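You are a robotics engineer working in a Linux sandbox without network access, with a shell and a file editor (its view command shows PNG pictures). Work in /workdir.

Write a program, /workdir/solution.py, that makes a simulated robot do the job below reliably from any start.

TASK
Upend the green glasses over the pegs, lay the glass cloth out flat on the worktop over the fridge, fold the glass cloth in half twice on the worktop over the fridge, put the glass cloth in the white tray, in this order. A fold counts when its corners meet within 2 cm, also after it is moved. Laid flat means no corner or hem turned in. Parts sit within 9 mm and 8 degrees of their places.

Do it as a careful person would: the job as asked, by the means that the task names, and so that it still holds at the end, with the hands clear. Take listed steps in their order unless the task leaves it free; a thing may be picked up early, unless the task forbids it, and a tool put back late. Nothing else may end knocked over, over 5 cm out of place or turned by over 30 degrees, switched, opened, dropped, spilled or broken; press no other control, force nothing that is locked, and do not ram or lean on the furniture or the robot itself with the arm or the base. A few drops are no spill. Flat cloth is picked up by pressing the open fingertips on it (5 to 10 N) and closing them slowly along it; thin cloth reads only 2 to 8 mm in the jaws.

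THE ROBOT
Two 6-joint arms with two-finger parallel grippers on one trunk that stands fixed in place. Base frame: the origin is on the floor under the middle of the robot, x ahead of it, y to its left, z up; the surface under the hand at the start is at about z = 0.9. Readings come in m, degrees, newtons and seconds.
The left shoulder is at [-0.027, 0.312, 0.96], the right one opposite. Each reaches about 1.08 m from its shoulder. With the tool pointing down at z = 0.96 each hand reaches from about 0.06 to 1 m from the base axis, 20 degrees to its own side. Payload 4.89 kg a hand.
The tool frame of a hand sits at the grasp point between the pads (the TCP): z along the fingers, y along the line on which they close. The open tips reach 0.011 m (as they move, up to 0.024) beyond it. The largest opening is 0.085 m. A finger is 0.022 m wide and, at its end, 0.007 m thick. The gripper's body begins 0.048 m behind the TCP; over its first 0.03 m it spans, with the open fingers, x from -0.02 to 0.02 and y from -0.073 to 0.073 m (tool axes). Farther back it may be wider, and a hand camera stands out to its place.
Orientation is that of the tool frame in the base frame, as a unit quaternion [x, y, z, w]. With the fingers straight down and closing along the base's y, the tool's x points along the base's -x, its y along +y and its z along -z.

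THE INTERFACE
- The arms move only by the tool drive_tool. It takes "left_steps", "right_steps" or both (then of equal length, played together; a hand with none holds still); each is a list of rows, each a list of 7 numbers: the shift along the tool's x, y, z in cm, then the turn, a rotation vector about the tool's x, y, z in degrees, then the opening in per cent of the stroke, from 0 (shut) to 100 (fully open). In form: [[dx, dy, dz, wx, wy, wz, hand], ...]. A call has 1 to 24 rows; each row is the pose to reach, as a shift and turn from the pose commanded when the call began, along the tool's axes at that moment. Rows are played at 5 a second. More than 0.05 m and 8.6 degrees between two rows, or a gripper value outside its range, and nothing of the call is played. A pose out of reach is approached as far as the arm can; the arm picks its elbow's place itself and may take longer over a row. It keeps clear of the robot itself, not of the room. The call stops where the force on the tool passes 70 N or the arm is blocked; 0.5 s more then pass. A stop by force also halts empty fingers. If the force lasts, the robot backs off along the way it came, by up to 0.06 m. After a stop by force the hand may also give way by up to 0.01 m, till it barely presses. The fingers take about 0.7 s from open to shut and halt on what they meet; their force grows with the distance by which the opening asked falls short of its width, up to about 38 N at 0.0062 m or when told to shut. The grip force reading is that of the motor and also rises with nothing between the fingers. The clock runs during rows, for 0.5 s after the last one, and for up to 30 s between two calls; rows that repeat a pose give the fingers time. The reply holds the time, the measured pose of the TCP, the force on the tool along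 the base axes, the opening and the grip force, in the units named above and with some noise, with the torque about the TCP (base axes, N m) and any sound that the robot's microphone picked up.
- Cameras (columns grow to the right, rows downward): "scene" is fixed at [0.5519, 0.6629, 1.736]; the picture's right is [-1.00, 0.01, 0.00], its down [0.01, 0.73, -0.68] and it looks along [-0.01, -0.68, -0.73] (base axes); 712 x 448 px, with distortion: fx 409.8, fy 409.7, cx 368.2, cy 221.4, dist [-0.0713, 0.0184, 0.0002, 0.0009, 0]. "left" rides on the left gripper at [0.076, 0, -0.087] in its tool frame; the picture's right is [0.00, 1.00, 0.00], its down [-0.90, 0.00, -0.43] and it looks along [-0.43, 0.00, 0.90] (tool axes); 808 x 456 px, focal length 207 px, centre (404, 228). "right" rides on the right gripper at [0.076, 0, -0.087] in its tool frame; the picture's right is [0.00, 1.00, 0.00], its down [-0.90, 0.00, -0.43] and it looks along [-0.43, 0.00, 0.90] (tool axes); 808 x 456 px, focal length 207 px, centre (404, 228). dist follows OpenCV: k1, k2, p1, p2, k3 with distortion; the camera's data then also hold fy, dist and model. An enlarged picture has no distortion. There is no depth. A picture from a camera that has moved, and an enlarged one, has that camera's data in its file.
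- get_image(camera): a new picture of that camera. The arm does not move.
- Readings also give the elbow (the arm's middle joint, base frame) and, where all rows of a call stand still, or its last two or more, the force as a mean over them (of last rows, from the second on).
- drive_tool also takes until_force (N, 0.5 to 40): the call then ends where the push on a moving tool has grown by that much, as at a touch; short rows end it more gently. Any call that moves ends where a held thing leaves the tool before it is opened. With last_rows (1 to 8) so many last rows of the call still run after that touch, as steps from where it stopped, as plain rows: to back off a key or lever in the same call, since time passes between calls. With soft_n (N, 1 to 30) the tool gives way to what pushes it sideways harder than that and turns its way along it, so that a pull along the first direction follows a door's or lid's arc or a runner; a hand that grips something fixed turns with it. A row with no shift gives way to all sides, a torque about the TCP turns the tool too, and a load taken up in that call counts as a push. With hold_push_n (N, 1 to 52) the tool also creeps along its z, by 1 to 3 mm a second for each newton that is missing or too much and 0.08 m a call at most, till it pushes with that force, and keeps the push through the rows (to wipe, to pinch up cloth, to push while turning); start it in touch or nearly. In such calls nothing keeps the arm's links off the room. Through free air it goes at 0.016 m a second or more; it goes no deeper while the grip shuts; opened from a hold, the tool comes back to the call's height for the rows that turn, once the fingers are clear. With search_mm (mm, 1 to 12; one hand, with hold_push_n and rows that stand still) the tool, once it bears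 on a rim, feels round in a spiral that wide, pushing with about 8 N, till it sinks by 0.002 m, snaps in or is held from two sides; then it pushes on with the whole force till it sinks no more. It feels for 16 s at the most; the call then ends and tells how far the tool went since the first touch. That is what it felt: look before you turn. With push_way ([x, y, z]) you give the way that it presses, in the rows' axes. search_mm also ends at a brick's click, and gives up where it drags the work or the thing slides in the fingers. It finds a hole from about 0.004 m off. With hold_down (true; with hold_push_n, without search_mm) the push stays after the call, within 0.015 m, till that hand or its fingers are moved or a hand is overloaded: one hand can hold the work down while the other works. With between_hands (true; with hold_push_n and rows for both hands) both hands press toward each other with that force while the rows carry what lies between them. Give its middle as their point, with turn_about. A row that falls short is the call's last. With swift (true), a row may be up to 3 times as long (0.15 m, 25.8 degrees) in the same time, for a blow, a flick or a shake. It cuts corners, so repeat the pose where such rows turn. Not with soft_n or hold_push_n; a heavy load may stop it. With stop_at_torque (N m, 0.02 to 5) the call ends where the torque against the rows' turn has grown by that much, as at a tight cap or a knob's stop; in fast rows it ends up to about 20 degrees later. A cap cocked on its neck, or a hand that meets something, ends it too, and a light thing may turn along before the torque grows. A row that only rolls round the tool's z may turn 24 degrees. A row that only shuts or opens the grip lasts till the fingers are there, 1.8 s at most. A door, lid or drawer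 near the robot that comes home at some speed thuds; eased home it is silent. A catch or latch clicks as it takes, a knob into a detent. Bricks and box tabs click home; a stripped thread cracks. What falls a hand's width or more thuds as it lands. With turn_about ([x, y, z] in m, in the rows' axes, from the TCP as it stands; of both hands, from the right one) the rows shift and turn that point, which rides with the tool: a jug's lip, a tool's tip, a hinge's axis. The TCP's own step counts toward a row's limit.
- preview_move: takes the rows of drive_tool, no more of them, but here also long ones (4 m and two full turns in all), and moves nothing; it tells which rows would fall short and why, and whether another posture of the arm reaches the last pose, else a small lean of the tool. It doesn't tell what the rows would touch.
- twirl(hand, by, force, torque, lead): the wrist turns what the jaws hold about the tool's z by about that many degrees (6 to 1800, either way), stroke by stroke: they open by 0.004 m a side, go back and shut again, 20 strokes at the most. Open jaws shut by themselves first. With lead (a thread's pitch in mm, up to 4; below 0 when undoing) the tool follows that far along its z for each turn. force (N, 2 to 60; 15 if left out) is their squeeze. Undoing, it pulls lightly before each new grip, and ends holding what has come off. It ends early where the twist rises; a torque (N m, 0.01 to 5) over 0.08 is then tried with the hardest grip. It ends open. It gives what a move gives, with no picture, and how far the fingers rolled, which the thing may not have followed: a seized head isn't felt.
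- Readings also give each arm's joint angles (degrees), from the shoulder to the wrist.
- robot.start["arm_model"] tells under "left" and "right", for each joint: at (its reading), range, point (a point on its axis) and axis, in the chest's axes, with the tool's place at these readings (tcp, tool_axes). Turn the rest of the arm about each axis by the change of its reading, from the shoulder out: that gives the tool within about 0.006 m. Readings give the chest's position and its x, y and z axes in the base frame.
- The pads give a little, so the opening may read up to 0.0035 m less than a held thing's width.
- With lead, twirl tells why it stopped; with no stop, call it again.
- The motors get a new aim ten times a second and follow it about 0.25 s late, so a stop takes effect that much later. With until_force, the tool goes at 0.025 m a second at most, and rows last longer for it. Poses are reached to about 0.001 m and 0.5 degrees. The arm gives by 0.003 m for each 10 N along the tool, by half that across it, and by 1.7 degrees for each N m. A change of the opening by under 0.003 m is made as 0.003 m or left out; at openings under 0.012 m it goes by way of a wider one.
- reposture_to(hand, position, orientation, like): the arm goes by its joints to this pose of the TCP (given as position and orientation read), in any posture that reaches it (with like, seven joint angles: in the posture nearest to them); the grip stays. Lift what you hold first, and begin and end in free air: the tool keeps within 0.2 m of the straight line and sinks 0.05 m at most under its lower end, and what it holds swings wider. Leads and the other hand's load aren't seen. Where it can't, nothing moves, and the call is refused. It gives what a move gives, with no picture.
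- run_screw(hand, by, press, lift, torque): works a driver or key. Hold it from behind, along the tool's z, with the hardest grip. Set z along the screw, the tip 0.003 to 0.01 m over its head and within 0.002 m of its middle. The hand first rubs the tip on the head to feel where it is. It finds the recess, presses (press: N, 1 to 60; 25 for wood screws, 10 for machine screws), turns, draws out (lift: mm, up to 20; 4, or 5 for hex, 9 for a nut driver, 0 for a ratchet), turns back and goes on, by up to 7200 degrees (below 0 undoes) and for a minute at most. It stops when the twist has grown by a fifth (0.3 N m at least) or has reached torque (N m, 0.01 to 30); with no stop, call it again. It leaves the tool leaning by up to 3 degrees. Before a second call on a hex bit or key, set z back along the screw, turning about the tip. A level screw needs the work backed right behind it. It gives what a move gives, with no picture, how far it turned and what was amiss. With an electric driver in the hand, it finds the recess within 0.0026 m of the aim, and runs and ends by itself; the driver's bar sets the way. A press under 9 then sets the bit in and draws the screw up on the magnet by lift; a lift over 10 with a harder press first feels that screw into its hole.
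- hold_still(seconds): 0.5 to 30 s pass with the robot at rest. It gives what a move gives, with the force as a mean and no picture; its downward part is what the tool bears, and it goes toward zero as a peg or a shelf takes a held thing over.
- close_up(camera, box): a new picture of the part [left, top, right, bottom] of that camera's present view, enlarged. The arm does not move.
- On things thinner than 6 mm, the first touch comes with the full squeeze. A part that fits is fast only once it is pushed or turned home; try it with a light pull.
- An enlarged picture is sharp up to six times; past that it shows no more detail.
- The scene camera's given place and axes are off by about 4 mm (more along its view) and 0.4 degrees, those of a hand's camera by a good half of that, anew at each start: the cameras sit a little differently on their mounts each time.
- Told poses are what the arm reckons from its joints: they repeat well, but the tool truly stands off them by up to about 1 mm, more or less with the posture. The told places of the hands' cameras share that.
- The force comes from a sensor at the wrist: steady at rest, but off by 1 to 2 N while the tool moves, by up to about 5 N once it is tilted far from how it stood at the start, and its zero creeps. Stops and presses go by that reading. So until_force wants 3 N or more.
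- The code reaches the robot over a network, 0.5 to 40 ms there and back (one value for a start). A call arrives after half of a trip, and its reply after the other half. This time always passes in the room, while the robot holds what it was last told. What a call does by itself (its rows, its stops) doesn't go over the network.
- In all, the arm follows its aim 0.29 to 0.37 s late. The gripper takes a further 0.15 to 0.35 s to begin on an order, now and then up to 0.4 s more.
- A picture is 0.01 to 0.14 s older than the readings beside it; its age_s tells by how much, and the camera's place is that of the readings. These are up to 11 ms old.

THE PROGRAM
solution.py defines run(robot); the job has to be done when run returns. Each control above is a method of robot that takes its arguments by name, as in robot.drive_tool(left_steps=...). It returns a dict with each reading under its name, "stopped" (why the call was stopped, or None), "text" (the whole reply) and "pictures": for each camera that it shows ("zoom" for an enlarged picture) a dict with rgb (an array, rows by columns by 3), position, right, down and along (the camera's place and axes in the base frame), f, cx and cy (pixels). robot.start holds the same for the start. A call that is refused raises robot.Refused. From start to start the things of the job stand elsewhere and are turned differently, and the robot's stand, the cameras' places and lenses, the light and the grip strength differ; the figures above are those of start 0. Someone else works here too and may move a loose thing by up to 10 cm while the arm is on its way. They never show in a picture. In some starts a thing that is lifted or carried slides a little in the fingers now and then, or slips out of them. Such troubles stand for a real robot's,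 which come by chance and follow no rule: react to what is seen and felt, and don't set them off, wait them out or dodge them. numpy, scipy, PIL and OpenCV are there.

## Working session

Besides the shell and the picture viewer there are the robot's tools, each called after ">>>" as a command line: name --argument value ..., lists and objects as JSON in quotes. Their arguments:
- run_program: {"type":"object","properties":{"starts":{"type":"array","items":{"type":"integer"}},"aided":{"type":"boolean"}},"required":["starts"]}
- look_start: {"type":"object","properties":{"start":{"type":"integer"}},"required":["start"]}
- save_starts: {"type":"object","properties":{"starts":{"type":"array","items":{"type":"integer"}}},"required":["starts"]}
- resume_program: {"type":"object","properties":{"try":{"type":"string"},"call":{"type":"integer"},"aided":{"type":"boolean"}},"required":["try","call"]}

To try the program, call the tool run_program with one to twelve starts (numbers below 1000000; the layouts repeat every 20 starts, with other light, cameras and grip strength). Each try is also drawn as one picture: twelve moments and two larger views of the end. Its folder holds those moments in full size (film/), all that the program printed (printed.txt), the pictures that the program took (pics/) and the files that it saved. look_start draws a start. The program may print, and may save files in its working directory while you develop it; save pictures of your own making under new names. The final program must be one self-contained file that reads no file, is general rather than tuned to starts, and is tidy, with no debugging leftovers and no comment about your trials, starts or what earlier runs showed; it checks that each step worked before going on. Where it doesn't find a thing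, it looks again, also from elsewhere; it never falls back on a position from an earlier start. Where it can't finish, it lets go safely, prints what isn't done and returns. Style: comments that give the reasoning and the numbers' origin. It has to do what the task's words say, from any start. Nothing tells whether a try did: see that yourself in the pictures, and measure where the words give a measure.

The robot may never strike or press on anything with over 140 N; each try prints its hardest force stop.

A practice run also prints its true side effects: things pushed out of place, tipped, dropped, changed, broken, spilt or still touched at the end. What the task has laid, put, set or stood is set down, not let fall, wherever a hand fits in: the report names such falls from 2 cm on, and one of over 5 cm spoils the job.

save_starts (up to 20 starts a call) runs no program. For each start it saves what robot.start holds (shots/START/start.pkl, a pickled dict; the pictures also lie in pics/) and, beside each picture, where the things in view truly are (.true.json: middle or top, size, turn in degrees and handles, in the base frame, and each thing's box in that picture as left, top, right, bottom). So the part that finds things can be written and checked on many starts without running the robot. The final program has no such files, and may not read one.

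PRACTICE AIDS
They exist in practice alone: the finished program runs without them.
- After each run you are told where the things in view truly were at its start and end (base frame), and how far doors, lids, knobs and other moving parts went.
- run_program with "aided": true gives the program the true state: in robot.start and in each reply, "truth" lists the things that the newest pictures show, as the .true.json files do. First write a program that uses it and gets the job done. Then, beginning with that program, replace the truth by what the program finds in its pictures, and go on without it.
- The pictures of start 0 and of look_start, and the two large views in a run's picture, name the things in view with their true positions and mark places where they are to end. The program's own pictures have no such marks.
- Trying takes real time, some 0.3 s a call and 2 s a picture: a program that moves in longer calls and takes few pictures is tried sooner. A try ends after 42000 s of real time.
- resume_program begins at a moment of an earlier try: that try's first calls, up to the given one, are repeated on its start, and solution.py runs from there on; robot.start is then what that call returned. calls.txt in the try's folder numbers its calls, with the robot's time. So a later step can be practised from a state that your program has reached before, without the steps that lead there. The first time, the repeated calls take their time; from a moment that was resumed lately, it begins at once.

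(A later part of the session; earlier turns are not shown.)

```bash
cd /workdir; cat src/e_cloth.py | sed -n 361,700p; cat src/f_run.py
```

```text
    def draw_in(self, sheet):
        """Draw cloth that hangs over the front edge back onto the worktop, by its far end: pushed, it would ruck up."""
        place = np.maximum(sheet.far_hold(), (FRONT_EDGE + 0.055, SIDE_WALL))
        side = "left" if place[1] > 0 else "right"
        self.shove({side: (place, -90 * SIGNS[side])}, place, [(place + (0.06, 0), 0)])

    def iron(self, sheet):
        """Press by the far hem, push all the rest over the front edge and draw it back.

        Pleats and turned-in corners drop open as they hang. The hands press throughout: on its own, a
        cloth that overhangs by half slides off.
        """
        far = {"left": sheet.ends[3].p, "right": sheet.ends[2].p}
        x, y = (0.67, HANGING[1]) if norm(far["left"] - far["right"]) > 0.35 else (0.78, 0.1)
        self.shove_hem(far, -0.08, [(FRONT_EDGE + 0.145, y)] * 2 + [(x, y)])
        self.just, self.ironings, self.ironed = "ironed", self.ironings + 1, self.ironed + 1

    def pull_square(self, sheet):
        """Draw the shorter diagonal out. The weave keeps a slant, and a slanted cloth's corners cannot all meet.

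        The first 4 mm of a pull only make the cloth taut; then each millimetre of slant takes 0.65 mm.
        """
        self.slant = self.slant or sheet.slant()
        ends = (sheet.ends[0], sheet.ends[2]) if sheet.slant() > 0 else (sheet.ends[3], sheet.ends[1])
        pull = (0.004 + 0.65 * min(abs(sheet.slant()), 0.02)) / 2 * at(unit(ends[0].p - ends[1].p), 0)
        self.press({side: (end.p + 0.075 * end.inward, sheet.yaw - 90 * SIGNS[side]) for side, end in zip(SIDES, ends)})
        self.rub({side: [self.body.aim[side].shifted(sign * share * pull) for share in np.minimum(np.arange(1, 10) / 6, 1)]
                  for side, sign in SIGNS.items()})
        self.lift_off(SIDES)

    def flatten(self, sheet):
        """One step toward a cloth that lies flat with a long hem in front."""
        self.pulled, self.slant = 0, 0.0
        if sheet.middle[1] < -0.15 or sheet.outline[:, 1].min() < -0.33:
            self.slide(sheet)
        elif self.just == "draped" and sheet.share > 0.5 and min(sheet.sides) > 0.12:
            self.iron(sheet)
        elif sheet.overhangs:
            self.draw_in(sheet)
        elif sheet.share > 0.86 and self.ironed < 3:
            # Each ironing leaves out the far hem, so the cloth is turned by two quarters before the next.
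            if sheet.width > sheet.depth and self.just != "ironed":
                self.iron(sheet)
            else:
                self.turn(sheet, -90, 0.1)
        elif self.spread(self.neighbours(sheet)) or ((self.trails > 1 or sheet.share > 0.55) and self.spread(self.far_ends(sheet))):
            # A large flap under the cloth is only freed by hanging it afresh.
            self.just, self.ironed, self.trails = "draped", 0, 0
        else:
            self.draw_out(sheet)

    # Shoving

    def press(self, presses):
        """Let the open hands sink on the cloth till they bear on it; presses holds each one's place and yaw."""
        body = self.body
        if min(xy[0] for xy, _ in presses.values()) < FRONT_EDGE + 0.05:
            raise Trouble("a finger would miss the worktop")
        body.opening.update(dict.fromkeys(presses, STROKE))
        body.go(**{side: [fingertips_at(at(xy, TABLE + up), down(yaw), STROKE) for up in (0.07, 0.014)]
                   for side, (xy, yaw) in presses.items()})
        for _ in range(3):
            self.work_jaws(presses, [STROKE] * 6, SHOVE_PUSH)
            if all(body.force(side)[2] > SHOVE_PUSH / 2 for side in presses):
                return
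        raise Trouble("the fingers do not reach the cloth")

    def rub(self, ways):
        stopped = self.body.play({side: [(pose, STROKE) for pose in way] for side, way in ways.items()}, hold_push_n=SHOVE_PUSH)
        if stopped:
            raise Trouble(stopped)

    def lift_off(self, sides):
        dev(self.body, "shoved")  # dev
        self.body.go(**{side: self.body.aim[side].shifted(0.07 * Z) for side in sides})

    def shove(self, presses, pivot, way):
        """Press open fingertips on the cloth and slide it: its layers cling together better than to the wood.

        `way` lists where the cloth's point `pivot` goes, and its turn there.
        """
        def hands(place, turn):
            R = spin(Z, turn)
            return {side: fingertips_at(at(place, self.body.fingertips(side)[2]) + R @ at(xy - pivot, 0), R @ down(yaw), STROKE)
                    for side, (xy, yaw) in presses.items()}

        self.press(presses)
        steps = [np.r_[pivot, 0.0]]
        for place, turn in way:
            change = np.r_[place, turn] - steps[-1]
            count = math.ceil(max(norm(change[:2]) / 0.012, abs(change[2]) / (10 - 2.5 * len(presses)), 2))
            steps += list(steps[-1] + np.linspace(0, change, count + 1)[1:])
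        for part in np.array_split(steps[1:] + steps[-1:], math.ceil(len(steps) / 24)):
            self.rub(by_side([hands(step[:2], step[2]) for step in part]))
        self.lift_off(presses)

    def shove_hem(self, ends, ahead, goals):
        """Press this far ahead of a hem, which runs from ends["right"] to ends["left"]; slide its middle to the goals, square."""
        middle, across = (ends["left"] + ends["right"]) / 2, ends["left"] - ends["right"]
        line, half = bearing(across), norm(across) / 2
        inside = middle + ahead * heading(line - 90)[:2]
        if half > 0.13:
            presses = {side: (inside + sign * (half - 0.06) * unit(across), line + 90 + 90 * sign) for side, sign in SIGNS.items()}
        else:
            presses = {"left": (inside, line - 90)}
            self.body.go(right=ASIDE)
        self.shove(presses, middle, [(goal, wrapped(90 - line)) for goal in goals])

    def jut(self, ends, goal, leans, line):
        """Shove the near hem's middle to the goal, over the worktop's edge; gives its ends, and the cameras' errors along x."""
        body, half = self.body, norm(ends["left"] - ends["right"]) / 2
        for _ in range(3):
            way = goal - (ends["left"] + ends["right"]) / 2
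            self.shove_hem(ends, 0.09, [goal + SHOVE_LAG[self.layers] * unit(way)])
            body.go(**{side: fingertips_at(at((FRONT_EDGE + 0.005, goal[1] + sign * (half - GRIP_INSIDE)), TABLE + 0.08),
                                           down(-90 * sign, max(leans[side], 0)), STROKE) for side, sign in SIGNS.items()})
            seen = {side: find_overhang(body.look(side, [204, 60, 604, 286]), goal + (0, sign * half), sign, line)
                    for side, sign in SIGNS.items()}
            if None in seen.values():
                raise Trouble("the hem does not lie over the worktop's edge")
            ends, errors = [{side: seen[side][i] for side in SIDES} for i in (0, 1)]
            dev(body, f"edge {mm(errors.values())} {mm(ends['left'])} {mm(ends['right'])}")  # dev
            if all(-0.012 < x < 0.005 and abs(abs(y) - half) < 0.02 for x, y in (end - goal for end in ends.values())):
                break
        return ends, errors

    # Folding

    def scoop(self, ends, leans):
        """Take the jutting hem by its faces at both ends; None if the jaws have missed a layer."""
        body = self.body
        grips = {side: np.array([GRIP_X, ends[side][1] - sign * GRIP_INSIDE]) for side, sign in SIGNS.items()}
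        hem = Hem(grips, {"left": -180, "right": 0}, leans)
        axes = {side: pose.R for side, pose in hem.poses(hem.middle, 0, tilt=SCOOP_TILT).items()}
        # A drooping corner would be tucked in from below, so a wide hem is lifted farther in and followed outward.
        inward = 0.045 if hem.half > 0.15 else 0.0

        def fingers(back, up, inside=0.0, opening=STROKE):
            return {side: lower_finger_at(at(grips[side] - (back, sign * inside), TABLE + up), axes[side], opening)
                    for side, sign in SIGNS.items()}

        # The lower fingers sink in front of the hem, go under it and lift it.
        body.go(**by_side([fingers(0.035, 0.025, inward), fingers(0.035, -0.01, inward)]))
        body.go(step=0.012, **by_side([fingers(0.025, -0.031, inward), fingers(0.002, -0.031, inward)]))
        body.go(step=0.006, **by_side([fingers(0.001, 0, inward), fingers(0.001, 0), fingers(0, 0.004)]))
        openings = [*np.arange(STROKE - 0.008, 0.012, -0.008), 0, 0, 0]
        body.play({side: [(fingers(0, 0.004, 0, opening)[side], opening) for opening in openings] for side in SIDES})
        dev(body, "scooped")  # dev
        if min(map(body.width, SIDES)) > THINNEST[self.layers]:
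            return hem
        self.slip_out(0.05, (-0.03, 0, 0))
        return None

    def take_hem(self, sheet, y, leans):
        """Shove the near hem over the worktop's edge at y, take it and draw it taut; also gives what `jut` gives."""
        ends, line = sheet.near_ends(), RED_LINE[self.layers] and sheet.red_line(RED_LINE[self.layers])
        print("   line", line)  # dev
        for more in (0, 0.004, 0.008):
            self.body.opening.update(left=STROKE, right=STROKE)
            ends, errors = self.jut(ends, np.array([FRONT_EDGE - OVERHANG[self.layers] - more, y]), leans, line)
            hem = self.scoop(ends, leans)
            if hem:
                self.carry([hem.poses(hem.middle + (0.015, 0), 0.04, tilt=20)], 0.02)
                self.stretch(hem, hem.middle + (0.015, 0), 0.04, 2 * hem.half + 0.06, 20)
                return hem, ends, errors
        raise Trouble("the jaws do not get all the cloth's layers")

    def slip_out(self, opening, by):
        """Open with the lower finger at rest, and draw the fingers out from under the hem: `by` is ahead, outward and up."""
        body = self.body
        lower = {side: body.aim[side].back(-tip(0)) for side in SIDES}
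        body.play({side: [(lower_finger_at(pose.p, pose.R, opening), opening)] * 3 for side, pose in lower.items()})
        body.go(step=0.008, **{side: body.aim[side].shifted(np.multiply(by, (1, sign, 1))) for side, sign in SIGNS.items()})
        body.go(**{side: body.aim[side].shifted(0.08 * Z) for side in SIDES})

    def fold(self, sheet):
        """Bring the near hem over the top onto the far one."""
        body, layers, width, half = self.body, self.layers, sheet.width, sheet.depth / 2
        # A wide hem has to lie about the robot's middle, for the elbows' sake.
        leans = dict.fromkeys(SIDES, -8 if width > 0.35 else 0 if width > 0.2 else 12)
        hem, ends, errors = self.take_hem(sheet, 0.085 - 0.16 * width, leans)
        if layers == 1 and self.reversals < 2 and max(map(body.width, SIDES)) > DOUBLED:
            self.ironed, self.kinked = 0, True
            self.slip_out(0.05, (-0.03, 0, 0))
            raise Trouble("a corner is doubled over in the jaws")
        # The hands go round the crease-to-be, each on a spoke as long as the upper half that is not in its
        # jaws. With the crease drawn back to x = 0.37, they end in reach.
        crease, line = np.array([0.37, hem.middle[1]]), 90.0
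        spokes = {side: half + BEND[layers] - (GRIP_X - ends[side][0]) for side in SIDES}

        def over(ahead, up, tilt, short=0.0, height=0.0):
            forward = heading(line - 90)
            return {side: pose.shifted(spokes[side] * (ahead * forward + up * Z) - short * forward)
                    for side, pose in hem.poses(crease, height, line, tilt).items()}

        self.carry([over(-0.78, 0.49, 5)], 0.015)
        dev(body, "drawn")  # dev
        self.carry([over(-0.38, 0.735, 8), over(0.04, 1, 0)], 0.02)
        lying = {}
        for side, sign in SIGNS.items():
            guess = Corner(crease + (0.93 * half, sign * width / 2), -135 * sign)
            lying[side] = self.sharpened(guess, [body.look_at(side, guess.p)], 0.06) or self.sharpened(guess, [body.look(side)], 0.1)
        if None in lying.values():
            raise Trouble("the far corners are not in sight")
        left, right = [lying[side].p - (errors[side], 0) for side in SIDES]
        line, across = bearing(left - right), unit(left - right)
        if layers == 1:
            # The weave keeps some 7 mm of slant. Chasing it in full would twist the lower half round; left as it
            # is, it makes the upper layer short at one end, which the second fold makes up for.
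            aside = (left + right - 2 * crease) / 2 @ across
            self.short_end = 1 if self.slant + aside > 0 else -1
            aside = -0.4 * aside - 0.003 * self.short_end
        else:
            # The loose corners show where the side is; at the other side the first crease's roll blurs it.
            aside = self.short_end * (norm(left - right) / 2 - GRIP_INSIDE - hem.half + 0.002)
        print("   aside", round(1000 * aside), self.short_end)  # dev
        crease = (left + right) / 2 - half * heading(line - 90)[:2] + aside * across
        dev(body, "apex")  # dev
        short = RUN_ON[layers]
        self.carry([over(0.32, 0.7, -15), over(1, 0, -35, short + 0.005, 0.04)], 0.02)
        # The first crease is a roll up to 15 mm high; a finger that brushes it drags the layers along.
        low, roll = over(1, 0, -45, short, 0.009 + 0.003 * layers), SIDES[self.short_end > 0]
        self.carry([{**low, roll: low[roll].shifted(0.012 * (layers - 1) * Z)}], 0.01)
        dev(body, "down")  # dev
        self.slip_out(0.024, (0.012, 0.038, 0.008))
        dev(body, "released")  # dev

    def turn(self, sheet, degrees, y):
        """Turn the cloth on the worktop, by a quarter or a half, so that it ends square and clear of the front edge."""
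        half, axis = max(sheet.sides) / 2, sheet.yaw + (90 if sheet.width > sheet.depth else 0)
        self.just = "turned"
        if half > 0.14:
            # The left hand takes the end that is on the left before the turn, or will be after it.
            arm = (half - 0.065) * heading(axis if sheet.width > sheet.depth else axis + 180)[:2]
            presses = {side: (sheet.middle + sign * arm, axis - 180 * (degrees > 0)) for side, sign in SIGNS.items()}
        else:
            presses = {"left": (sheet.middle, axis - 90)}
            self.body.go(right=ASIDE)
        self.shove(presses, sheet.middle, [((max(FRONT_EDGE + half + 0.025, 0.45), y), degrees - sheet.yaw)])

    # Into the tray

    def put_in_tray(self, sheet):
        """Carry the packet by the edge with its loose corners, and lay it in from the tray's far end.

        The wall is right beside the tray, so both hands lean away from it.
        """
        body, free = self.body, max(sheet.sides) - 0.019
        hem = self.take_hem(sheet, -0.06, {"left": 24, "right": 0})[0]

        def over(ahead, up, tilt):
            place = self.tray.middle + (ahead - free / 2 + 0.019, 0.008) @ self.tray.axes
            return hem.poses(place, up, 90 + self.tray.yaw, tilt)

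        self.carry([hem.poses(hem.middle + (0.05, 0), 0.13, tilt=15), hem.poses(hem.middle + (0.15, -0.03), free + 0.06, tilt=15)])
        dev(body, "hanging")  # dev
        hem.leans = {"left": 40, "right": -27}
        self.carry([hem.poses((0.52, -0.27), free + 0.06, tilt=25)])
        self.tray = find_tray([body.look("right")], self.tray)
        print("   tray", mm(self.tray.middle))  # dev
        self.carry([over(free + 0.012, free + 0.055, 35)])
        dev(body, "over")  # dev
        self.carry([over(free + 0.012, free + 0.02, 35), over(0.68 * free, 0.7 * free, 35), over(0.06, 0.06, 25)], 0.02)
        dev(body, "sinking")  # dev
        # Drawn along low down for the last 2 cm, it ends where the hands do, wherever it touched down.
        self.carry([over(0.024, 0.022, 20), over(0.001, 0.016, 20)], 0.01)
        dev(body, "laid")  # dev
        self.slip_out(0.03, (-0.018, 0, 0.016))
        body.go(left=[body.aim["left"].shifted([0, 0.2, 0.1]), Pose([0.45, 0.15, 1.2], down())])
        body.go(right=Pose([0.5, -0.4, 1.15], down(60)))
        dev(body, "end")  # dev

    def lies_in_tray(self):
        self.body.go(right=OVER_TRAY)
        picture = self.body.look("right", [164, 20, 644, 291])
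        self.tray = find_tray([picture], self.tray)
        return self.tray is not None and cloth_in(self.tray, picture)

    def step(self, sheet):
        """Do the next thing that the cloth's state calls for; True once it lies in the tray."""
        wide = sheet.width > sheet.depth
        if self.layers > 1 and sheet.overhangs:
            self.draw_in(sheet)
        elif self.layers > 1 and not sheet.is_folded(self.layers):
            say("fold spoilt", self.layers, mm(sheet.sides), round(sheet.area / 0.1408, 3))  # dev
            self.layers, self.ironed, self.facing = 1, 0, False
            print("== flat")  # dev
        elif self.layers == 1 and not (wide and sheet.is_flat(self.ironings)):
            self.flatten(sheet)
        elif self.layers == 1 and not self.pulled and self.reversals < 2 and (self.kinked or self.curls_up(sheet)):
            # A kinked corner flops over when it is scooped up; under the fold it does no harm.
            say("   reversed")  # dev
            self.reversals, self.kinked, self.ironed = self.reversals + 1, False, 0
            self.turn(sheet, -90, 0.1)
        elif self.layers == 1 and self.pulled < 2 and abs(sheet.slant()) > 0.005:
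            self.pulled += 1
            self.pull_square(sheet)
        elif self.layers == 2 and wide:
            # The end where the upper layer is short comes to the front: inside the bend that layer gains 9 mm.
            self.turn(sheet, 90 * self.short_end, 0.06 + 0.02 * (self.short_end > 0))
        elif self.layers < 4:
            print("== fold%d" % self.layers)  # dev
            self.fold(sheet)
            self.layers *= 2
        elif wide or not self.facing:
            print("== tray")  # dev
            # The loose corners lie at the far side after the fold.
            self.turn(sheet, 90 if wide else 180, -0.03)
            self.facing = True
        else:
            self.put_in_tray(sheet)
            return self.lies_in_tray()
        return False

    def finish(self):
        """Look and act in turns till the cloth lies in the tray; an undisturbed job takes about twelve of them."""
        for _ in range(VARIANT.get("turns", 60)):
            try:
                sheet = self.survey()
                if sheet is None:
                    break
                if self.step(sheet):
                    return
            except Trouble as trouble:
                say("   mishap", str(trouble)[:50], round(self.body.last["time"]))  # dev
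                self.just = None
                self.put_down()
        else:
            raise Trouble("the cloth does not come right")
        if self.layers < 4 or not self.lies_in_tray():
            raise Trouble("the cloth or the tray is not in sight")


def run(robot):
    body = Body(robot)
    glasses, cloth = GlassWork(body), None
    try:
        glasses.upend_all()
        cloth = ClothWork(body, find_tray([Picture(robot.start["pictures"]["right"])]), glasses.upended())
        cloth.finish()
        print("Done: the glasses are on the pegs and the folded cloth is in the tray.")
    except Trouble as trouble:
        # A glass has been put back where its step failed; cloth may still be in the fingers.
        if cloth is not None:
            with contextlib.suppress(Trouble):
                cloth.put_down()
                cloth.withdraw()
        steps = ["upending the glasses", "laying the cloth flat and folding it", "the second fold", "putting the cloth in the tray"]
        print("Stopped, as %s. Not done: %s." % (trouble, "; ".join(steps[0 if cloth is None else cloth.layers.bit_length():])))
```

```bash
cd /workdir; cat src/c_sight.py
```

```text
class Map:
    """A level patch of the room as a raster: rows run along x, columns along y."""

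    def __init__(self, xs, ys, cell=0.001):
        self.origin, self.cell = np.array([xs[0], ys[0]], float), cell
        self.xy = np.stack(np.meshgrid(np.arange(*xs, cell), np.arange(*ys, cell), indexing="ij"), -1)

    @classmethod
    def around(cls, xy, half, cell=0.001):
        return cls((xy[0] - half, xy[0] + half), (xy[1] - half, xy[1] + half), cell)

    def places(self, cells):
        return self.origin + self.cell * np.asarray(cells, float)

    def disc(self, radius):
        size = 2 * round(radius / self.cell) + 1
        return cv2.getStructuringElement(cv2.MORPH_ELLIPSE, (size, size))


# The wood's grain reads up to 0.3 in paleness, the cloth in the shade 0.55.
CLOTH_LIKE = 0.44
SAMPLES = Map((FRONT_EDGE + 0.02, 0.98), (-0.56, 0.38), 0.005).xy


def against_wood(picture):
    """How much yellower and how much redder than the bare worktop each pixel is, whatever the light's colour."""
    yellow, red = [picture.sample(tone, SAMPLES, TABLE) for tone in picture.tones[1:]]
    # The wood is the reddest large surface; the cloth may cover more than half of what is seen.
    wood = red >= np.nanpercentile(red, 65) if np.isfinite(red).any() else np.ones(red.shape, bool)
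    return picture.tones[1] - np.median(yellow[wood]), picture.tones[2] - np.median(red[wood])


def paleness(picture):
    """0 on the wood and about 1 on the cloth and the tray, which are 0.25 less yellow."""
    return against_wood(picture)[0] / -0.25


def clothness(picture):
    """Paleness without the lamps' sheen, which adds white to the wood's yellow where the cloth covers it up."""
    pale, light = paleness(picture), np.exp(2.2 * picture.tones[0])
    seen = picture.sample(pale, SAMPLES, TABLE)
    white = np.median(seen[seen > 0.75]) if (seen > 0.75).any() else 1.0
    yellow = (light * (1 - np.exp(2.2 * 0.25 * (pale - white)))).astype(np.float32)
    # The sheen is up to 0.1 rad across; round it the wood shows how much yellow the light gives there.
    window = np.ones((int(0.2 * picture.K[0, 0]) | 1,) * 2, np.uint8)
    wood = np.maximum(cv2.dilate(cv2.GaussianBlur(yellow, (0, 0), 3), window), 0.3 * light)
    return np.where(yellow > 0.55 * wood, 0, pale)


def greenness(picture):
    """0 on the wood, the cloth and the wall; 1 where green glass adds 0.2 of yellow over red."""
    yellow, red = against_wood(picture)
    return (yellow - red) / 0.2


class Box:
    """Where a box-shaped thing stands. `size` is its length, its width and the levels of its top and its widest part's foot."""

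    def __init__(self, size, x, y, yaw):
        self.size, self.middle, self.yaw = size, np.array([x, y], float), yaw
        self.axes = np.array([heading(yaw)[:2], heading(yaw + 90)[:2]])

    def covers(self, xy, margin):
        return (np.abs((xy - self.middle) @ self.axes.T) < np.array(self.size[:2]) / 2 + margin).all(-1)

    def peg(self, index):
        return self.middle + PEG_STEPS[index] * self.axes[0]

    def contrast(self, views):
        """The mean step across its outline in the views (picture, image that is 1 on the thing), side by side."""
        steps = []
        for axis, sign in itertools.product((0, 1), (1, -1)):
            out, half = sign * self.axes[axis], self.size[axis] / 2
            edge = self.middle + half * out + np.linspace(-0.42, 0.42, 24)[:, None] * self.size[1 - axis] * self.axes[1 - axis]
            probes = edge + np.array([-0.005, -0.003, -0.001, 0.001, 0.003, 0.005])[:, None, None] * out
            for picture, image in views:
                faces_camera = (picture.p[:2] - self.middle) @ out > half
                seen = picture.sample(image, probes, self.size[3 if faces_camera else 2])
                steps.append(np.nan_to_num(seen[:3].mean(0) - seen[3:].mean(0)).mean())
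        return float(np.mean(steps))


def find_box(views, size, area, yaws, known):
    """The box whose outline stands out best. One that is `known` stays unless another place fits clearly better."""
    with np.errstate(invalid="ignore"):
        layers = np.array([picture.sample(image, area.xy, size[2]) for picture, image in views])
        plan = np.nan_to_num(np.nansum(layers - 0.5, 0) / np.isfinite(layers).sum(0)).astype(np.float32)
    patch, options = Map.around((0, 0), 0.2, area.cell).xy + area.cell / 2, []
    for yaw in yaws:
        inner, outline, outer = [Box(size, 0, 0, yaw).covers(patch, margin) for margin in (-0.016, 0, 0.016)]
        fit = cv2.filter2D(plan, -1, (2.0 * outline - inner - outer).astype(np.float32), borderType=cv2.BORDER_CONSTANT)
        options.append((fit.max(), *area.places(np.unravel_index(fit.argmax(), fit.shape)), yaw))
    start = np.array(max(options)[1:])
    best = optimize.minimize(lambda place: -Box(size, *place).contrast(views), start, method="Nelder-Mead",
                             options={"initial_simplex": start + np.eye(4, 3) * (0.004, 0.004, 1.5), "maxfev": 120})
    found = Box(size, *best.x)
    if known is not None and (-best.fun < max(0.2, 2 * known.contrast(views)) or norm(found.middle - known.middle) < 0.012):
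        return known
    return found if -best.fun > 0.1 else None


def find_board(pictures, known=None):
    """The peg board is 0.09 yellower than the worktop; what lies behind glass tells nothing."""
    views = []
    for picture in pictures:
        yellow, red = against_wood(picture)
        views.append((picture, np.where(red < -0.1, np.nan, np.clip(yellow / 0.09, 0, 1))))
    return find_box(views, BOARD, Map((0.55, 1.06), (-0.6, 0.15), 0.004), range(-130, -49, 4), known)


def find_tray(pictures, known=None):
    views = [(picture, np.clip(paleness(picture), 0, 1)) for picture in pictures]
    return find_box(views, TRAY, Map((FRONT_EDGE, 0.85), (SIDE_WALL, -0.15), 0.004), range(-32, 33, 4), known)


def rims(picture, area):
    """How well a glass's rim fits at each place: a thin dark ring, 0.14 m over the worktop."""
    dark = np.minimum(cv2.morphologyEx(picture.tones[0], cv2.MORPH_BLACKHAT, np.ones((7, 7), np.uint8)) / 0.12, 1)
    dark = np.nan_to_num(picture.sample(dark, area.xy, TABLE + GLASS_HEIGHT))
    # The camera's place is only known to a few millimetres, which makes the ring up to 1 mm larger or smaller.
    on = [ring_mean(dark, radius - 0.0007, radius + 0.0007) for radius in RIM_RADIUS + np.arange(-0.0015, 0.0016, 0.0005)]
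    return np.max(on, 0) - (ring_mean(dark, 0.016, 0.0195) + ring_mean(dark, 0.027, 0.03)) / 2


def ring_mean(plan, inner, outer):
    """The mean over a ring round each place of a millimetre raster."""
    radius = np.hypot(*np.mgrid[-30:31, -30:31]) / 1000
    ring = ((radius >= inner) & (radius < outer)).astype(np.float32)
    return cv2.filter2D(plan, -1, ring / ring.sum(), borderType=cv2.BORDER_CONSTANT)


def find_glasses(pictures, board):
    """Where glasses stand off the board: rims with green inside."""
    area, found = Map((0.4, 0.9), (SIDE_WALL, 0.15)), []
    for picture in pictures:
        fit = rims(picture, area)
        green = np.nan_to_num(picture.sample(np.clip(greenness(picture), 0, 2), area.xy, TABLE + GLASS_HEIGHT))
        for cell in np.argwhere((fit > 0.5) & (ring_mean(green, 0, RIM_RADIUS) > 0.4) & (fit == ndimage.maximum_filter(fit, 31))):
            if not board.covers(area.places(cell), 0.012):
                found.append((fit[tuple(cell)], area.places(cell)))
    glasses = []
    for fit, xy in sorted(found, key=lambda item: -item[0]):
        if all(norm(xy - other) > 2 * GLASS_RADIUS - 0.004 for other in glasses):
            glasses.append(xy)
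    return glasses


def find_lying(pictures, posts):
    """The middle of a glass that lies on its side, and the heading of its foot; None if there is none.

    It is what all pictures show green at the level of its axis, apart from the upright glasses in `posts`.
    """
    area, level = Map((FRONT_EDGE, BACK_WALL), (SIDE_WALL, 0.4), 0.002), TABLE + GLASS_RADIUS
    upright = [at(post, z) for post in posts for z in np.arange(TABLE, post[2], 0.01)]
    for picture in pictures:
        picture.hide(upright, [GLASS_RADIUS + 0.004] * len(upright))
    green = np.fmin.reduce([picture.sample(greenness(picture), area.xy, level) for picture in pictures]) > 0.8
    green = cv2.morphologyEx(green.astype(np.uint8), cv2.MORPH_CLOSE, area.disc(0.008))
    outline = outline_of(cv2.morphologyEx(green, cv2.MORPH_OPEN, area.disc(0.012)), area)
    if outline is None:
        return None
    middle, size, angle = cv2.minAreaRect(outline.astype(np.float32))
    print("   lying", mm(middle), mm(size))  # dev
    if not (0.11 < max(size) < 0.21 and min(size) < 0.08):
        return None
    # The thick foot makes that end the darker one.
    angle += 90 * (size[1] > size[0])
    end = np.arange(0.048, 0.068, 0.002)[:, None, None] * heading(angle)[:2] + np.arange(-0.016, 0.017, 0.002)[:, None] * heading(angle + 90)[:2]
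    lighter = sum(np.nan_to_num(picture.sample(picture.tones[0], middle + end, level) - picture.sample(picture.tones[0], middle - end, level)).mean()
                  for picture in pictures)
    print("   lighter", round(lighter / len(pictures), 2))  # dev
    return np.array(middle), wrapped(angle + 180 * (lighter > 0))


def seen_bare(pictures, peg):
    """Whether the pictures show this peg, and none of them shows green glass over it."""
    greens = [picture.sample(greenness(picture), peg + 0.01 * RING[None], level)
              for picture in pictures for level in (BOARD_TOP + 0.03, PEG_TOP - 0.01)]
    return sum(np.isfinite(green).all() for green in greens) >= 2 and not any((green > 1).mean() > 0.3 for green in greens)


def find_rim(picture, xy):
    """The middle of a rim within 12 mm of this place, or None."""
    area = Map.around(xy, 0.045)
    fit = np.where(np.linalg.norm(area.xy - xy, axis=-1) < 0.012, rims(picture, area), 0)
    return area.places(np.unravel_index(fit.argmax(), fit.shape)) if fit.max() > 0.38 else None


def outline_of(mask, area):
    """The outline of a mask's largest patch, anticlockwise from above, in metres."""
    contours = cv2.findContours(mask.astype(np.uint8), cv2.RETR_EXTERNAL, cv2.CHAIN_APPROX_NONE)[0]
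    if not contours:
        return None
    points = area.places(max(contours, key=cv2.contourArea)[:, 0, ::-1])
    return points if cv2.contourArea(points.astype(np.float32), True) > 0 else points[::-1]


def line_through(points):
    along_x, along_y, x, y = cv2.fitLine(points.astype(np.float32), cv2.DIST_L1, 0, 1e-4, 1e-3).ravel()
    return np.array([x, y], float), np.array([along_x, along_y], float)


def cross(a, b):
    return a[..., 0] * b[..., 1] - a[..., 1] * b[..., 0]


class Corner:
    """A corner's tip and the heading into it; its first edge lies clockwise of the second, by `angle`.

    `free` is how far both edges run straight, which tells how much of it lies open.
    """

    def __init__(self, tip_xy, inward, angle=90.0, long_first=None, free=0.0, match=0.0):
        self.p, self.heading, self.angle = np.array(tip_xy[:2], float), inward, angle
        self.long_first, self.free, self.match, self.inward = long_first, free, match, heading(inward)[:2]

    def edge(self, first):
        return self.heading + (-0.5 if first else 0.5) * self.angle

    def length(self, first):
        return CLOTH_LENGTH if self.long_first == first else CLOTH_WIDTH

    def leads_to(self, place, first):
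        """The odds that this edge of an open corner ends at a spur there: it lies about straight ahead, and about as far."""
        if not self.match:
            return 0.0
        inside = wrapped(bearing(place - self.p) - self.edge(first)) * (1 if first else -1)
        share = norm(place - self.p) / self.length(first)
        return float(-25 < inside < 15 and share < 1.04) * min(2.5 * share - 1.2, 1.0)

    def moved(self, tip_xy):
        return Corner(tip_xy, self.heading, self.angle, self.long_first, self.free, self.match)


INSIDE_CORNER = np.arange(0.006, 0.05, 0.001)


def lines_match(red, first):
    """How well a corner's patch correlates with red lines across its rows, 40 mm apart from `first` on.

    The outline may miss the red hem, which shifts them by up to 9 mm and slants them a little.
    """
    def match(shift, slope):
        off = (INSIDE_CORNER[:, None] + slope * (INSIDE_CORNER - 0.025) - first - shift + 0.02) % 0.04 - 0.02
        lines = np.exp(-0.5 * (off / 0.002) ** 2)
        return unit(lines - lines.mean()).ravel() @ unit(red - red.mean()).ravel()

    return max(itertools.starmap(match, itertools.product(np.arange(-0.009, 0.0055, 0.001), (-0.1, 0, 0.1))))


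def true_corner(outline, index, pictures):
    """The cloth's own corner at this point of its outline, or None where folds make the bend.

    The red lines are 40 mm apart. One runs along each long edge, and the first cross line lies 20 mm
    from the short edge: so the lines tell an own corner, and which of its edges is the long one.
    """
    point, reach = outline[index], np.arange(7, 36)
    lines = [line_through(outline[(index + s * reach) % len(outline)]) for s in (1, -1)]
    u, v = [way * np.sign(way @ (on - point)) for on, way in lines]
    angle = math.degrees(math.atan2(cross(u, v), u @ v))
    if not 62 < angle < 118:
        return None
    meet = lines[0][0] + u * cross(lines[1][0] - lines[0][0], v) / cross(u, v)
    if norm(meet - point) > 0.011:
        return None
    patch = meet + INSIDE_CORNER[:, None, None] * u + INSIDE_CORNER[None, :, None] * v
    for picture in sorted(pictures, key=lambda picture: norm(picture.p[:2] - point)):
        red = picture.sample(picture.tones[2], patch, TABLE + 0.002)
        if np.isnan(red).any():
            continue
        # Open corners match by 0.8 or more; folds seldom reach 0.7.
        first, second = [(lines_match(rows, 0.02) + lines_match(rows.T, 0.04)) / math.sqrt(2) for rows in (red, red.T)]
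        if max(first, second) > 0.7:
            edges = [outline[(index + s * np.arange(7, 90)) % len(outline)] - meet for s in (1, -1)]
            free = min((edge @ way)[np.cumsum(np.abs(cross(edge, way)) > 0.007) == 0].max(initial=0)
                       for edge, way in zip(edges, (u, v)))
            return Corner((meet + point) / 2, bearing(u + v), angle, bool(first > second), free, max(first, second))
    return None


class Sheet:
    """The cloth as it lies: its outline, the box round it, and those of its own corners that lie open."""

    def __init__(self, outline, pictures):
        self.outline, self.pictures = outline, pictures
        self.area = cv2.contourArea(outline.astype(np.float32))
        self.share = self.area / (CLOTH_LENGTH * CLOTH_WIDTH)
        middle, _, angle = cv2.minAreaRect(outline.astype(np.float32))
        self.middle, self.yaw = np.array(middle, float), (angle + 45) % 90 - 45
        # Anticlockwise: near left, near right, far right, far left.
        self.ends = [Corner(outline[np.argmin(outline @ heading(inward)[:2])], inward)
                     for inward in self.yaw - 45 + 90 * np.arange(4)]
        self.sides = np.array([norm(self.ends[(i + 1) % 4].p - self.ends[i].p) for i in range(4)])
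        self.width, self.depth = self.sides[0::2].mean(), self.sides[1::2].mean()
        self.overhangs = (outline[:, 0] < FRONT_EDGE + 0.0105).sum() > 40
        ahead, behind = np.roll(outline, -18, 0) - outline, np.roll(outline, 18, 0) - outline
        bend = np.arctan2(cross(ahead, behind), (ahead * behind).sum(1)) % (2 * math.pi)
        sharp = np.flatnonzero((bend < math.radians(130)) & (bend == ndimage.minimum_filter1d(bend, 41, mode="wrap")))
        self.corners = []
        for corner in filter(None, (true_corner(outline, i, pictures) for i in sharp)):
            if all(norm(corner.p - known.p) > 0.02 for known in self.corners):
                self.corners.append(corner)

    def near_ends(self):
        return {side: end.p for side, end in zip(SIDES, self.ends)}

    def red_line(self, about):
        """How far behind the near hem the red line runs that is about this far from it; the pattern is off centre."""
        forward, picture = heading(self.yaw)[:2], self.pictures[0]
        ahead, aside = (self.outline - self.ends[0].p) @ forward, cross(forward, self.outline - self.middle)
        hem = self.outline[(ahead < 0.015) & (np.abs(aside) < self.width / 2 - 0.025)]
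        behind = about + np.arange(-0.012, 0.012, 0.0005)
        line = reddest(behind, picture.sample(picture.tones[2], hem[:, None] + behind[:, None] * forward, TABLE + 0.003)) if len(hem) else None
        return line or about

    def spurs(self):
        """Where the outline juts out, the farthest from the middle first: these are often corners, though bunched up."""
        ahead, behind = np.roll(self.outline, -50, 0), np.roll(self.outline, 50, 0)
        inward = (ahead + behind) / 2 - self.outline
        jut = np.linalg.norm(inward, axis=1) * np.sign(cross(ahead - self.outline, behind - self.outline))
        jut = ndimage.gaussian_filter1d(jut, 2, mode="wrap")
        peaks = np.flatnonzero((jut > 0.018) & (jut == ndimage.maximum_filter1d(jut, 81, mode="wrap")))
        spurs = [Corner(self.outline[i], bearing(inward[i]), 0.0, free=jut[i]) for i in peaks]
        return sorted(spurs, key=lambda spur: -norm(spur.p - self.middle))

    def far_hold(self):
        """The farthest place on it, within reach, where open fingers (0.1 m across) both bear on it, or nearly."""
        mask = np.zeros(WORKTOP.xy.shape[:2], np.uint8)
        cv2.fillPoly(mask, [np.round((self.outline - WORKTOP.origin) / WORKTOP.cell).astype(np.int32)[:, ::-1].copy()], 1)
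        depth = ndimage.distance_transform_edt(mask) * WORKTOP.cell
        merit = np.minimum(depth, 0.06) + 0.05 * (depth - np.abs(WORKTOP.xy[..., 0] - 0.66))
        return WORKTOP.places(np.unravel_index(merit.argmax(), merit.shape))

    def slant(self):
        """By how much the far hem lies to the left of where it would be in a rectangle."""
        near, far = self.ends[0].p + self.ends[1].p, self.ends[2].p + self.ends[3].p
        return (far - near) / 2 @ unit(self.ends[0].p - self.ends[1].p + self.ends[3].p - self.ends[2].p)

    def curl(self, pictures):
        """How much higher than the far corners a near one stands, from a left and a right picture.

        The two cameras are about as far apart as they are high, so a raised tip seems shifted by its height.
        """
        shifts = []
        for end in self.ends:
            area = Map.around(end.p + 0.02 * end.inward, 0.07)
            outlines = [pale_outline([picture], area, np.zeros(area.xy.shape[:2], bool)) for picture in pictures]
            left, right = [end.p if outline is None else outline[np.argmin(outline @ end.inward)] for outline in outlines]
            shifts.append(right[1] - left[1])
        print("   curl", mm(shifts))  # dev
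        return max(shifts[:2]) - np.mean(shifts[2:])

    def is_folded(self, layers):
        """It has the size of a half or a quarter: the outline shows no layer that stands out by more than 2 cm."""
        size = np.array([CLOTH_WIDTH / 2, 2 * CLOTH_LENGTH / layers])
        return (np.abs(np.sort(self.sides) - np.repeat(size, 2) + 0.005) < 0.022).all() and 0.9 < self.area / size.prod() < 1.08

    def is_flat(self, ironings):
        """All four corners lie open, and no hem is turned in: the outline keeps to their straight joins.

        The cameras make a flat cloth 0.92 to 0.97 of its area and up to 25 mm short; the more often it has
        been ironed without change, the likelier the fault is theirs, or a kink's that stands up.
        """
        corners = np.array([end.p for end in self.ends])
        dents = [cv2.pointPolygonTest(corners.astype(np.float32), tuple(map(float, p)), True) for p in self.outline[::5]]
        print("   dent", round(1000 * max(dents)), round(1000 * min(dents)))  # dev
        # 3 mm behind its tip a corner is up to 18 mm across; a turned-in tip leaves it blunter.
        blunt = max(np.ptp(cross(self.outline[(self.outline - end.p) @ end.inward < 0.003], end.inward)) for end in self.ends)
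        print("   blunt", round(1000 * blunt))  # dev
        doubt = min(ironings, 7)
        full = np.sort(self.sides) > np.repeat([CLOTH_WIDTH, CLOTH_LENGTH], 2) - 0.027 - 0.001 * doubt
        return (len(self.corners) >= 4 - doubt // 6 and self.share > 0.928 - 0.003 * doubt and full.all()
                and max(dents) < 0.02 and (blunt < 0.02 or doubt == 7)
                and (corners > (0.325, -0.235)).all() and (corners < (0.815, 0.355)).all())


def pale_outline(pictures, area, without):
    """The largest pale patch in the first picture; the others fill its blind spots and rule out the lamp's glare."""
    views = [picture.sample(clothness(picture), area.xy, TABLE + 0.002) for picture in pictures]
    pale, possible = views[0], ~without & (area.xy[..., 0] > FRONT_EDGE + 0.009)
    for view in views[1:]:
        possible &= cv2.dilate((~(view < CLOTH_LIKE)).astype(np.uint8), area.disc(0.004)) > 0
        pale = np.where(np.isnan(pale), view, pale)
    mask = cv2.morphologyEx(((pale > CLOTH_LIKE) & possible).astype(np.uint8), cv2.MORPH_CLOSE, area.disc(0.002))
    outline = outline_of(cv2.morphologyEx(mask, cv2.MORPH_OPEN, area.disc(0.002)), area)
    return outline if outline is not None and len(outline) > 100 else None


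def cloth_in(tray, picture):
    """The folded cloth's red lines fill the tray's floor, and nothing pale lies on the wood round the rim."""
    area = Map.around(tray.middle, 0.19)
    lines = cv2.morphologyEx(np.nan_to_num(picture.sample(picture.tones[2], area.xy, TABLE + 0.014)), cv2.MORPH_TOPHAT, area.disc(0.006))
    # The lines are 40 mm apart, so that no place on the cloth is more than 20 mm from one.
    covered = cv2.morphologyEx((lines > 0.06).astype(np.uint8), cv2.MORPH_CLOSE, area.disc(0.03))[tray.covers(area.xy, -0.025)].mean()
    around = tray.covers(area.xy, 0.04) & ~tray.covers(area.xy, 0.012) & (area.xy > (FRONT_EDGE + 0.025, tray.middle[1] - 0.05)).all(-1)
    outside = (picture.sample(clothness(picture), area.xy, TRAY_TOP)[around] > CLOTH_LIKE).mean()
    print("   in tray", round(covered, 2), round(outside, 3))  # dev
    return covered > 0.6 and outside < 0.05


def steepest_rise(places, lines):
    """Where the rows of `lines` rise most steeply, and by how much in 3 mm, going by the median of what is seen."""
    profile = np.ma.median(np.ma.masked_invalid(lines), 0).filled(np.nan)
    slope = np.nan_to_num(ndimage.gaussian_filter1d(profile, 2, order=1, mode="nearest"))
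    return float(places[slope.argmax()]), 6 * slope.max()


def reddest(places, lines):
    """Where the rows of `lines` cross a red line, or None."""
    profile = np.ma.masked_invalid(lines).mean(0).filled(0)
    profile = ndimage.gaussian_filter1d(profile - np.median(profile), 3)
    return float(places[profile.argmax()]) if profile.max() > 0.03 else None


def find_overhang(picture, corner, outward, line):
    """Where a corner that juts over the worktop's edge would lie if it did not droop, and the camera's error along x.

    The worktop's edge is at a known place, which gives that error. The hem itself is hard to tell from the
    floor, so it is reckoned from the red line that runs `line` behind it. None if the edges are not seen.
    """
    xs, outs = FRONT_EDGE + np.arange(-0.03, 0.08, 0.0005), np.arange(-0.07, 0.07, 0.0005)
    places = np.stack(np.meshgrid(xs, corner[1] + outward * outs, indexing="ij"), -1)
    yellow, red = [picture.sample(tone, places, level) for tone, level in zip(picture.tones[1:], (TABLE, TABLE + 0.003))]
    # The side hem is sought right behind the edge, or farther in where a lamp's sheen bleaches the wood.
    rises = [steepest_rise(outs, yellow[np.abs(xs - FRONT_EDGE - behind) < 0.008]) for behind in (0.016, 0.034, 0.052, 0.07)]
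    side, border = max(rises, key=lambda rise: min(rise[1], 0.12))
    edge, wood = steepest_rise(xs, yellow[:, outs > min(side + 0.012, 0.06)].T)
    print("   over", round(wood, 2), round(border, 2), round(1000 * side))  # dev
    if min(wood, border) < 0.05 or abs(edge - FRONT_EDGE) > 0.012 or abs(side) > 0.045:
        return None
    hem, error = corner[0], edge - FRONT_EDGE
    if line:
        near = np.abs(xs - error - hem - line) < 0.019
        seen = reddest(xs[near], red[near][:, np.abs(outs - side + 0.026) < 0.012].T)
        hem = seen - error - line if seen else hem
    return np.array([hem, corner[1] + outward * side]), error
```

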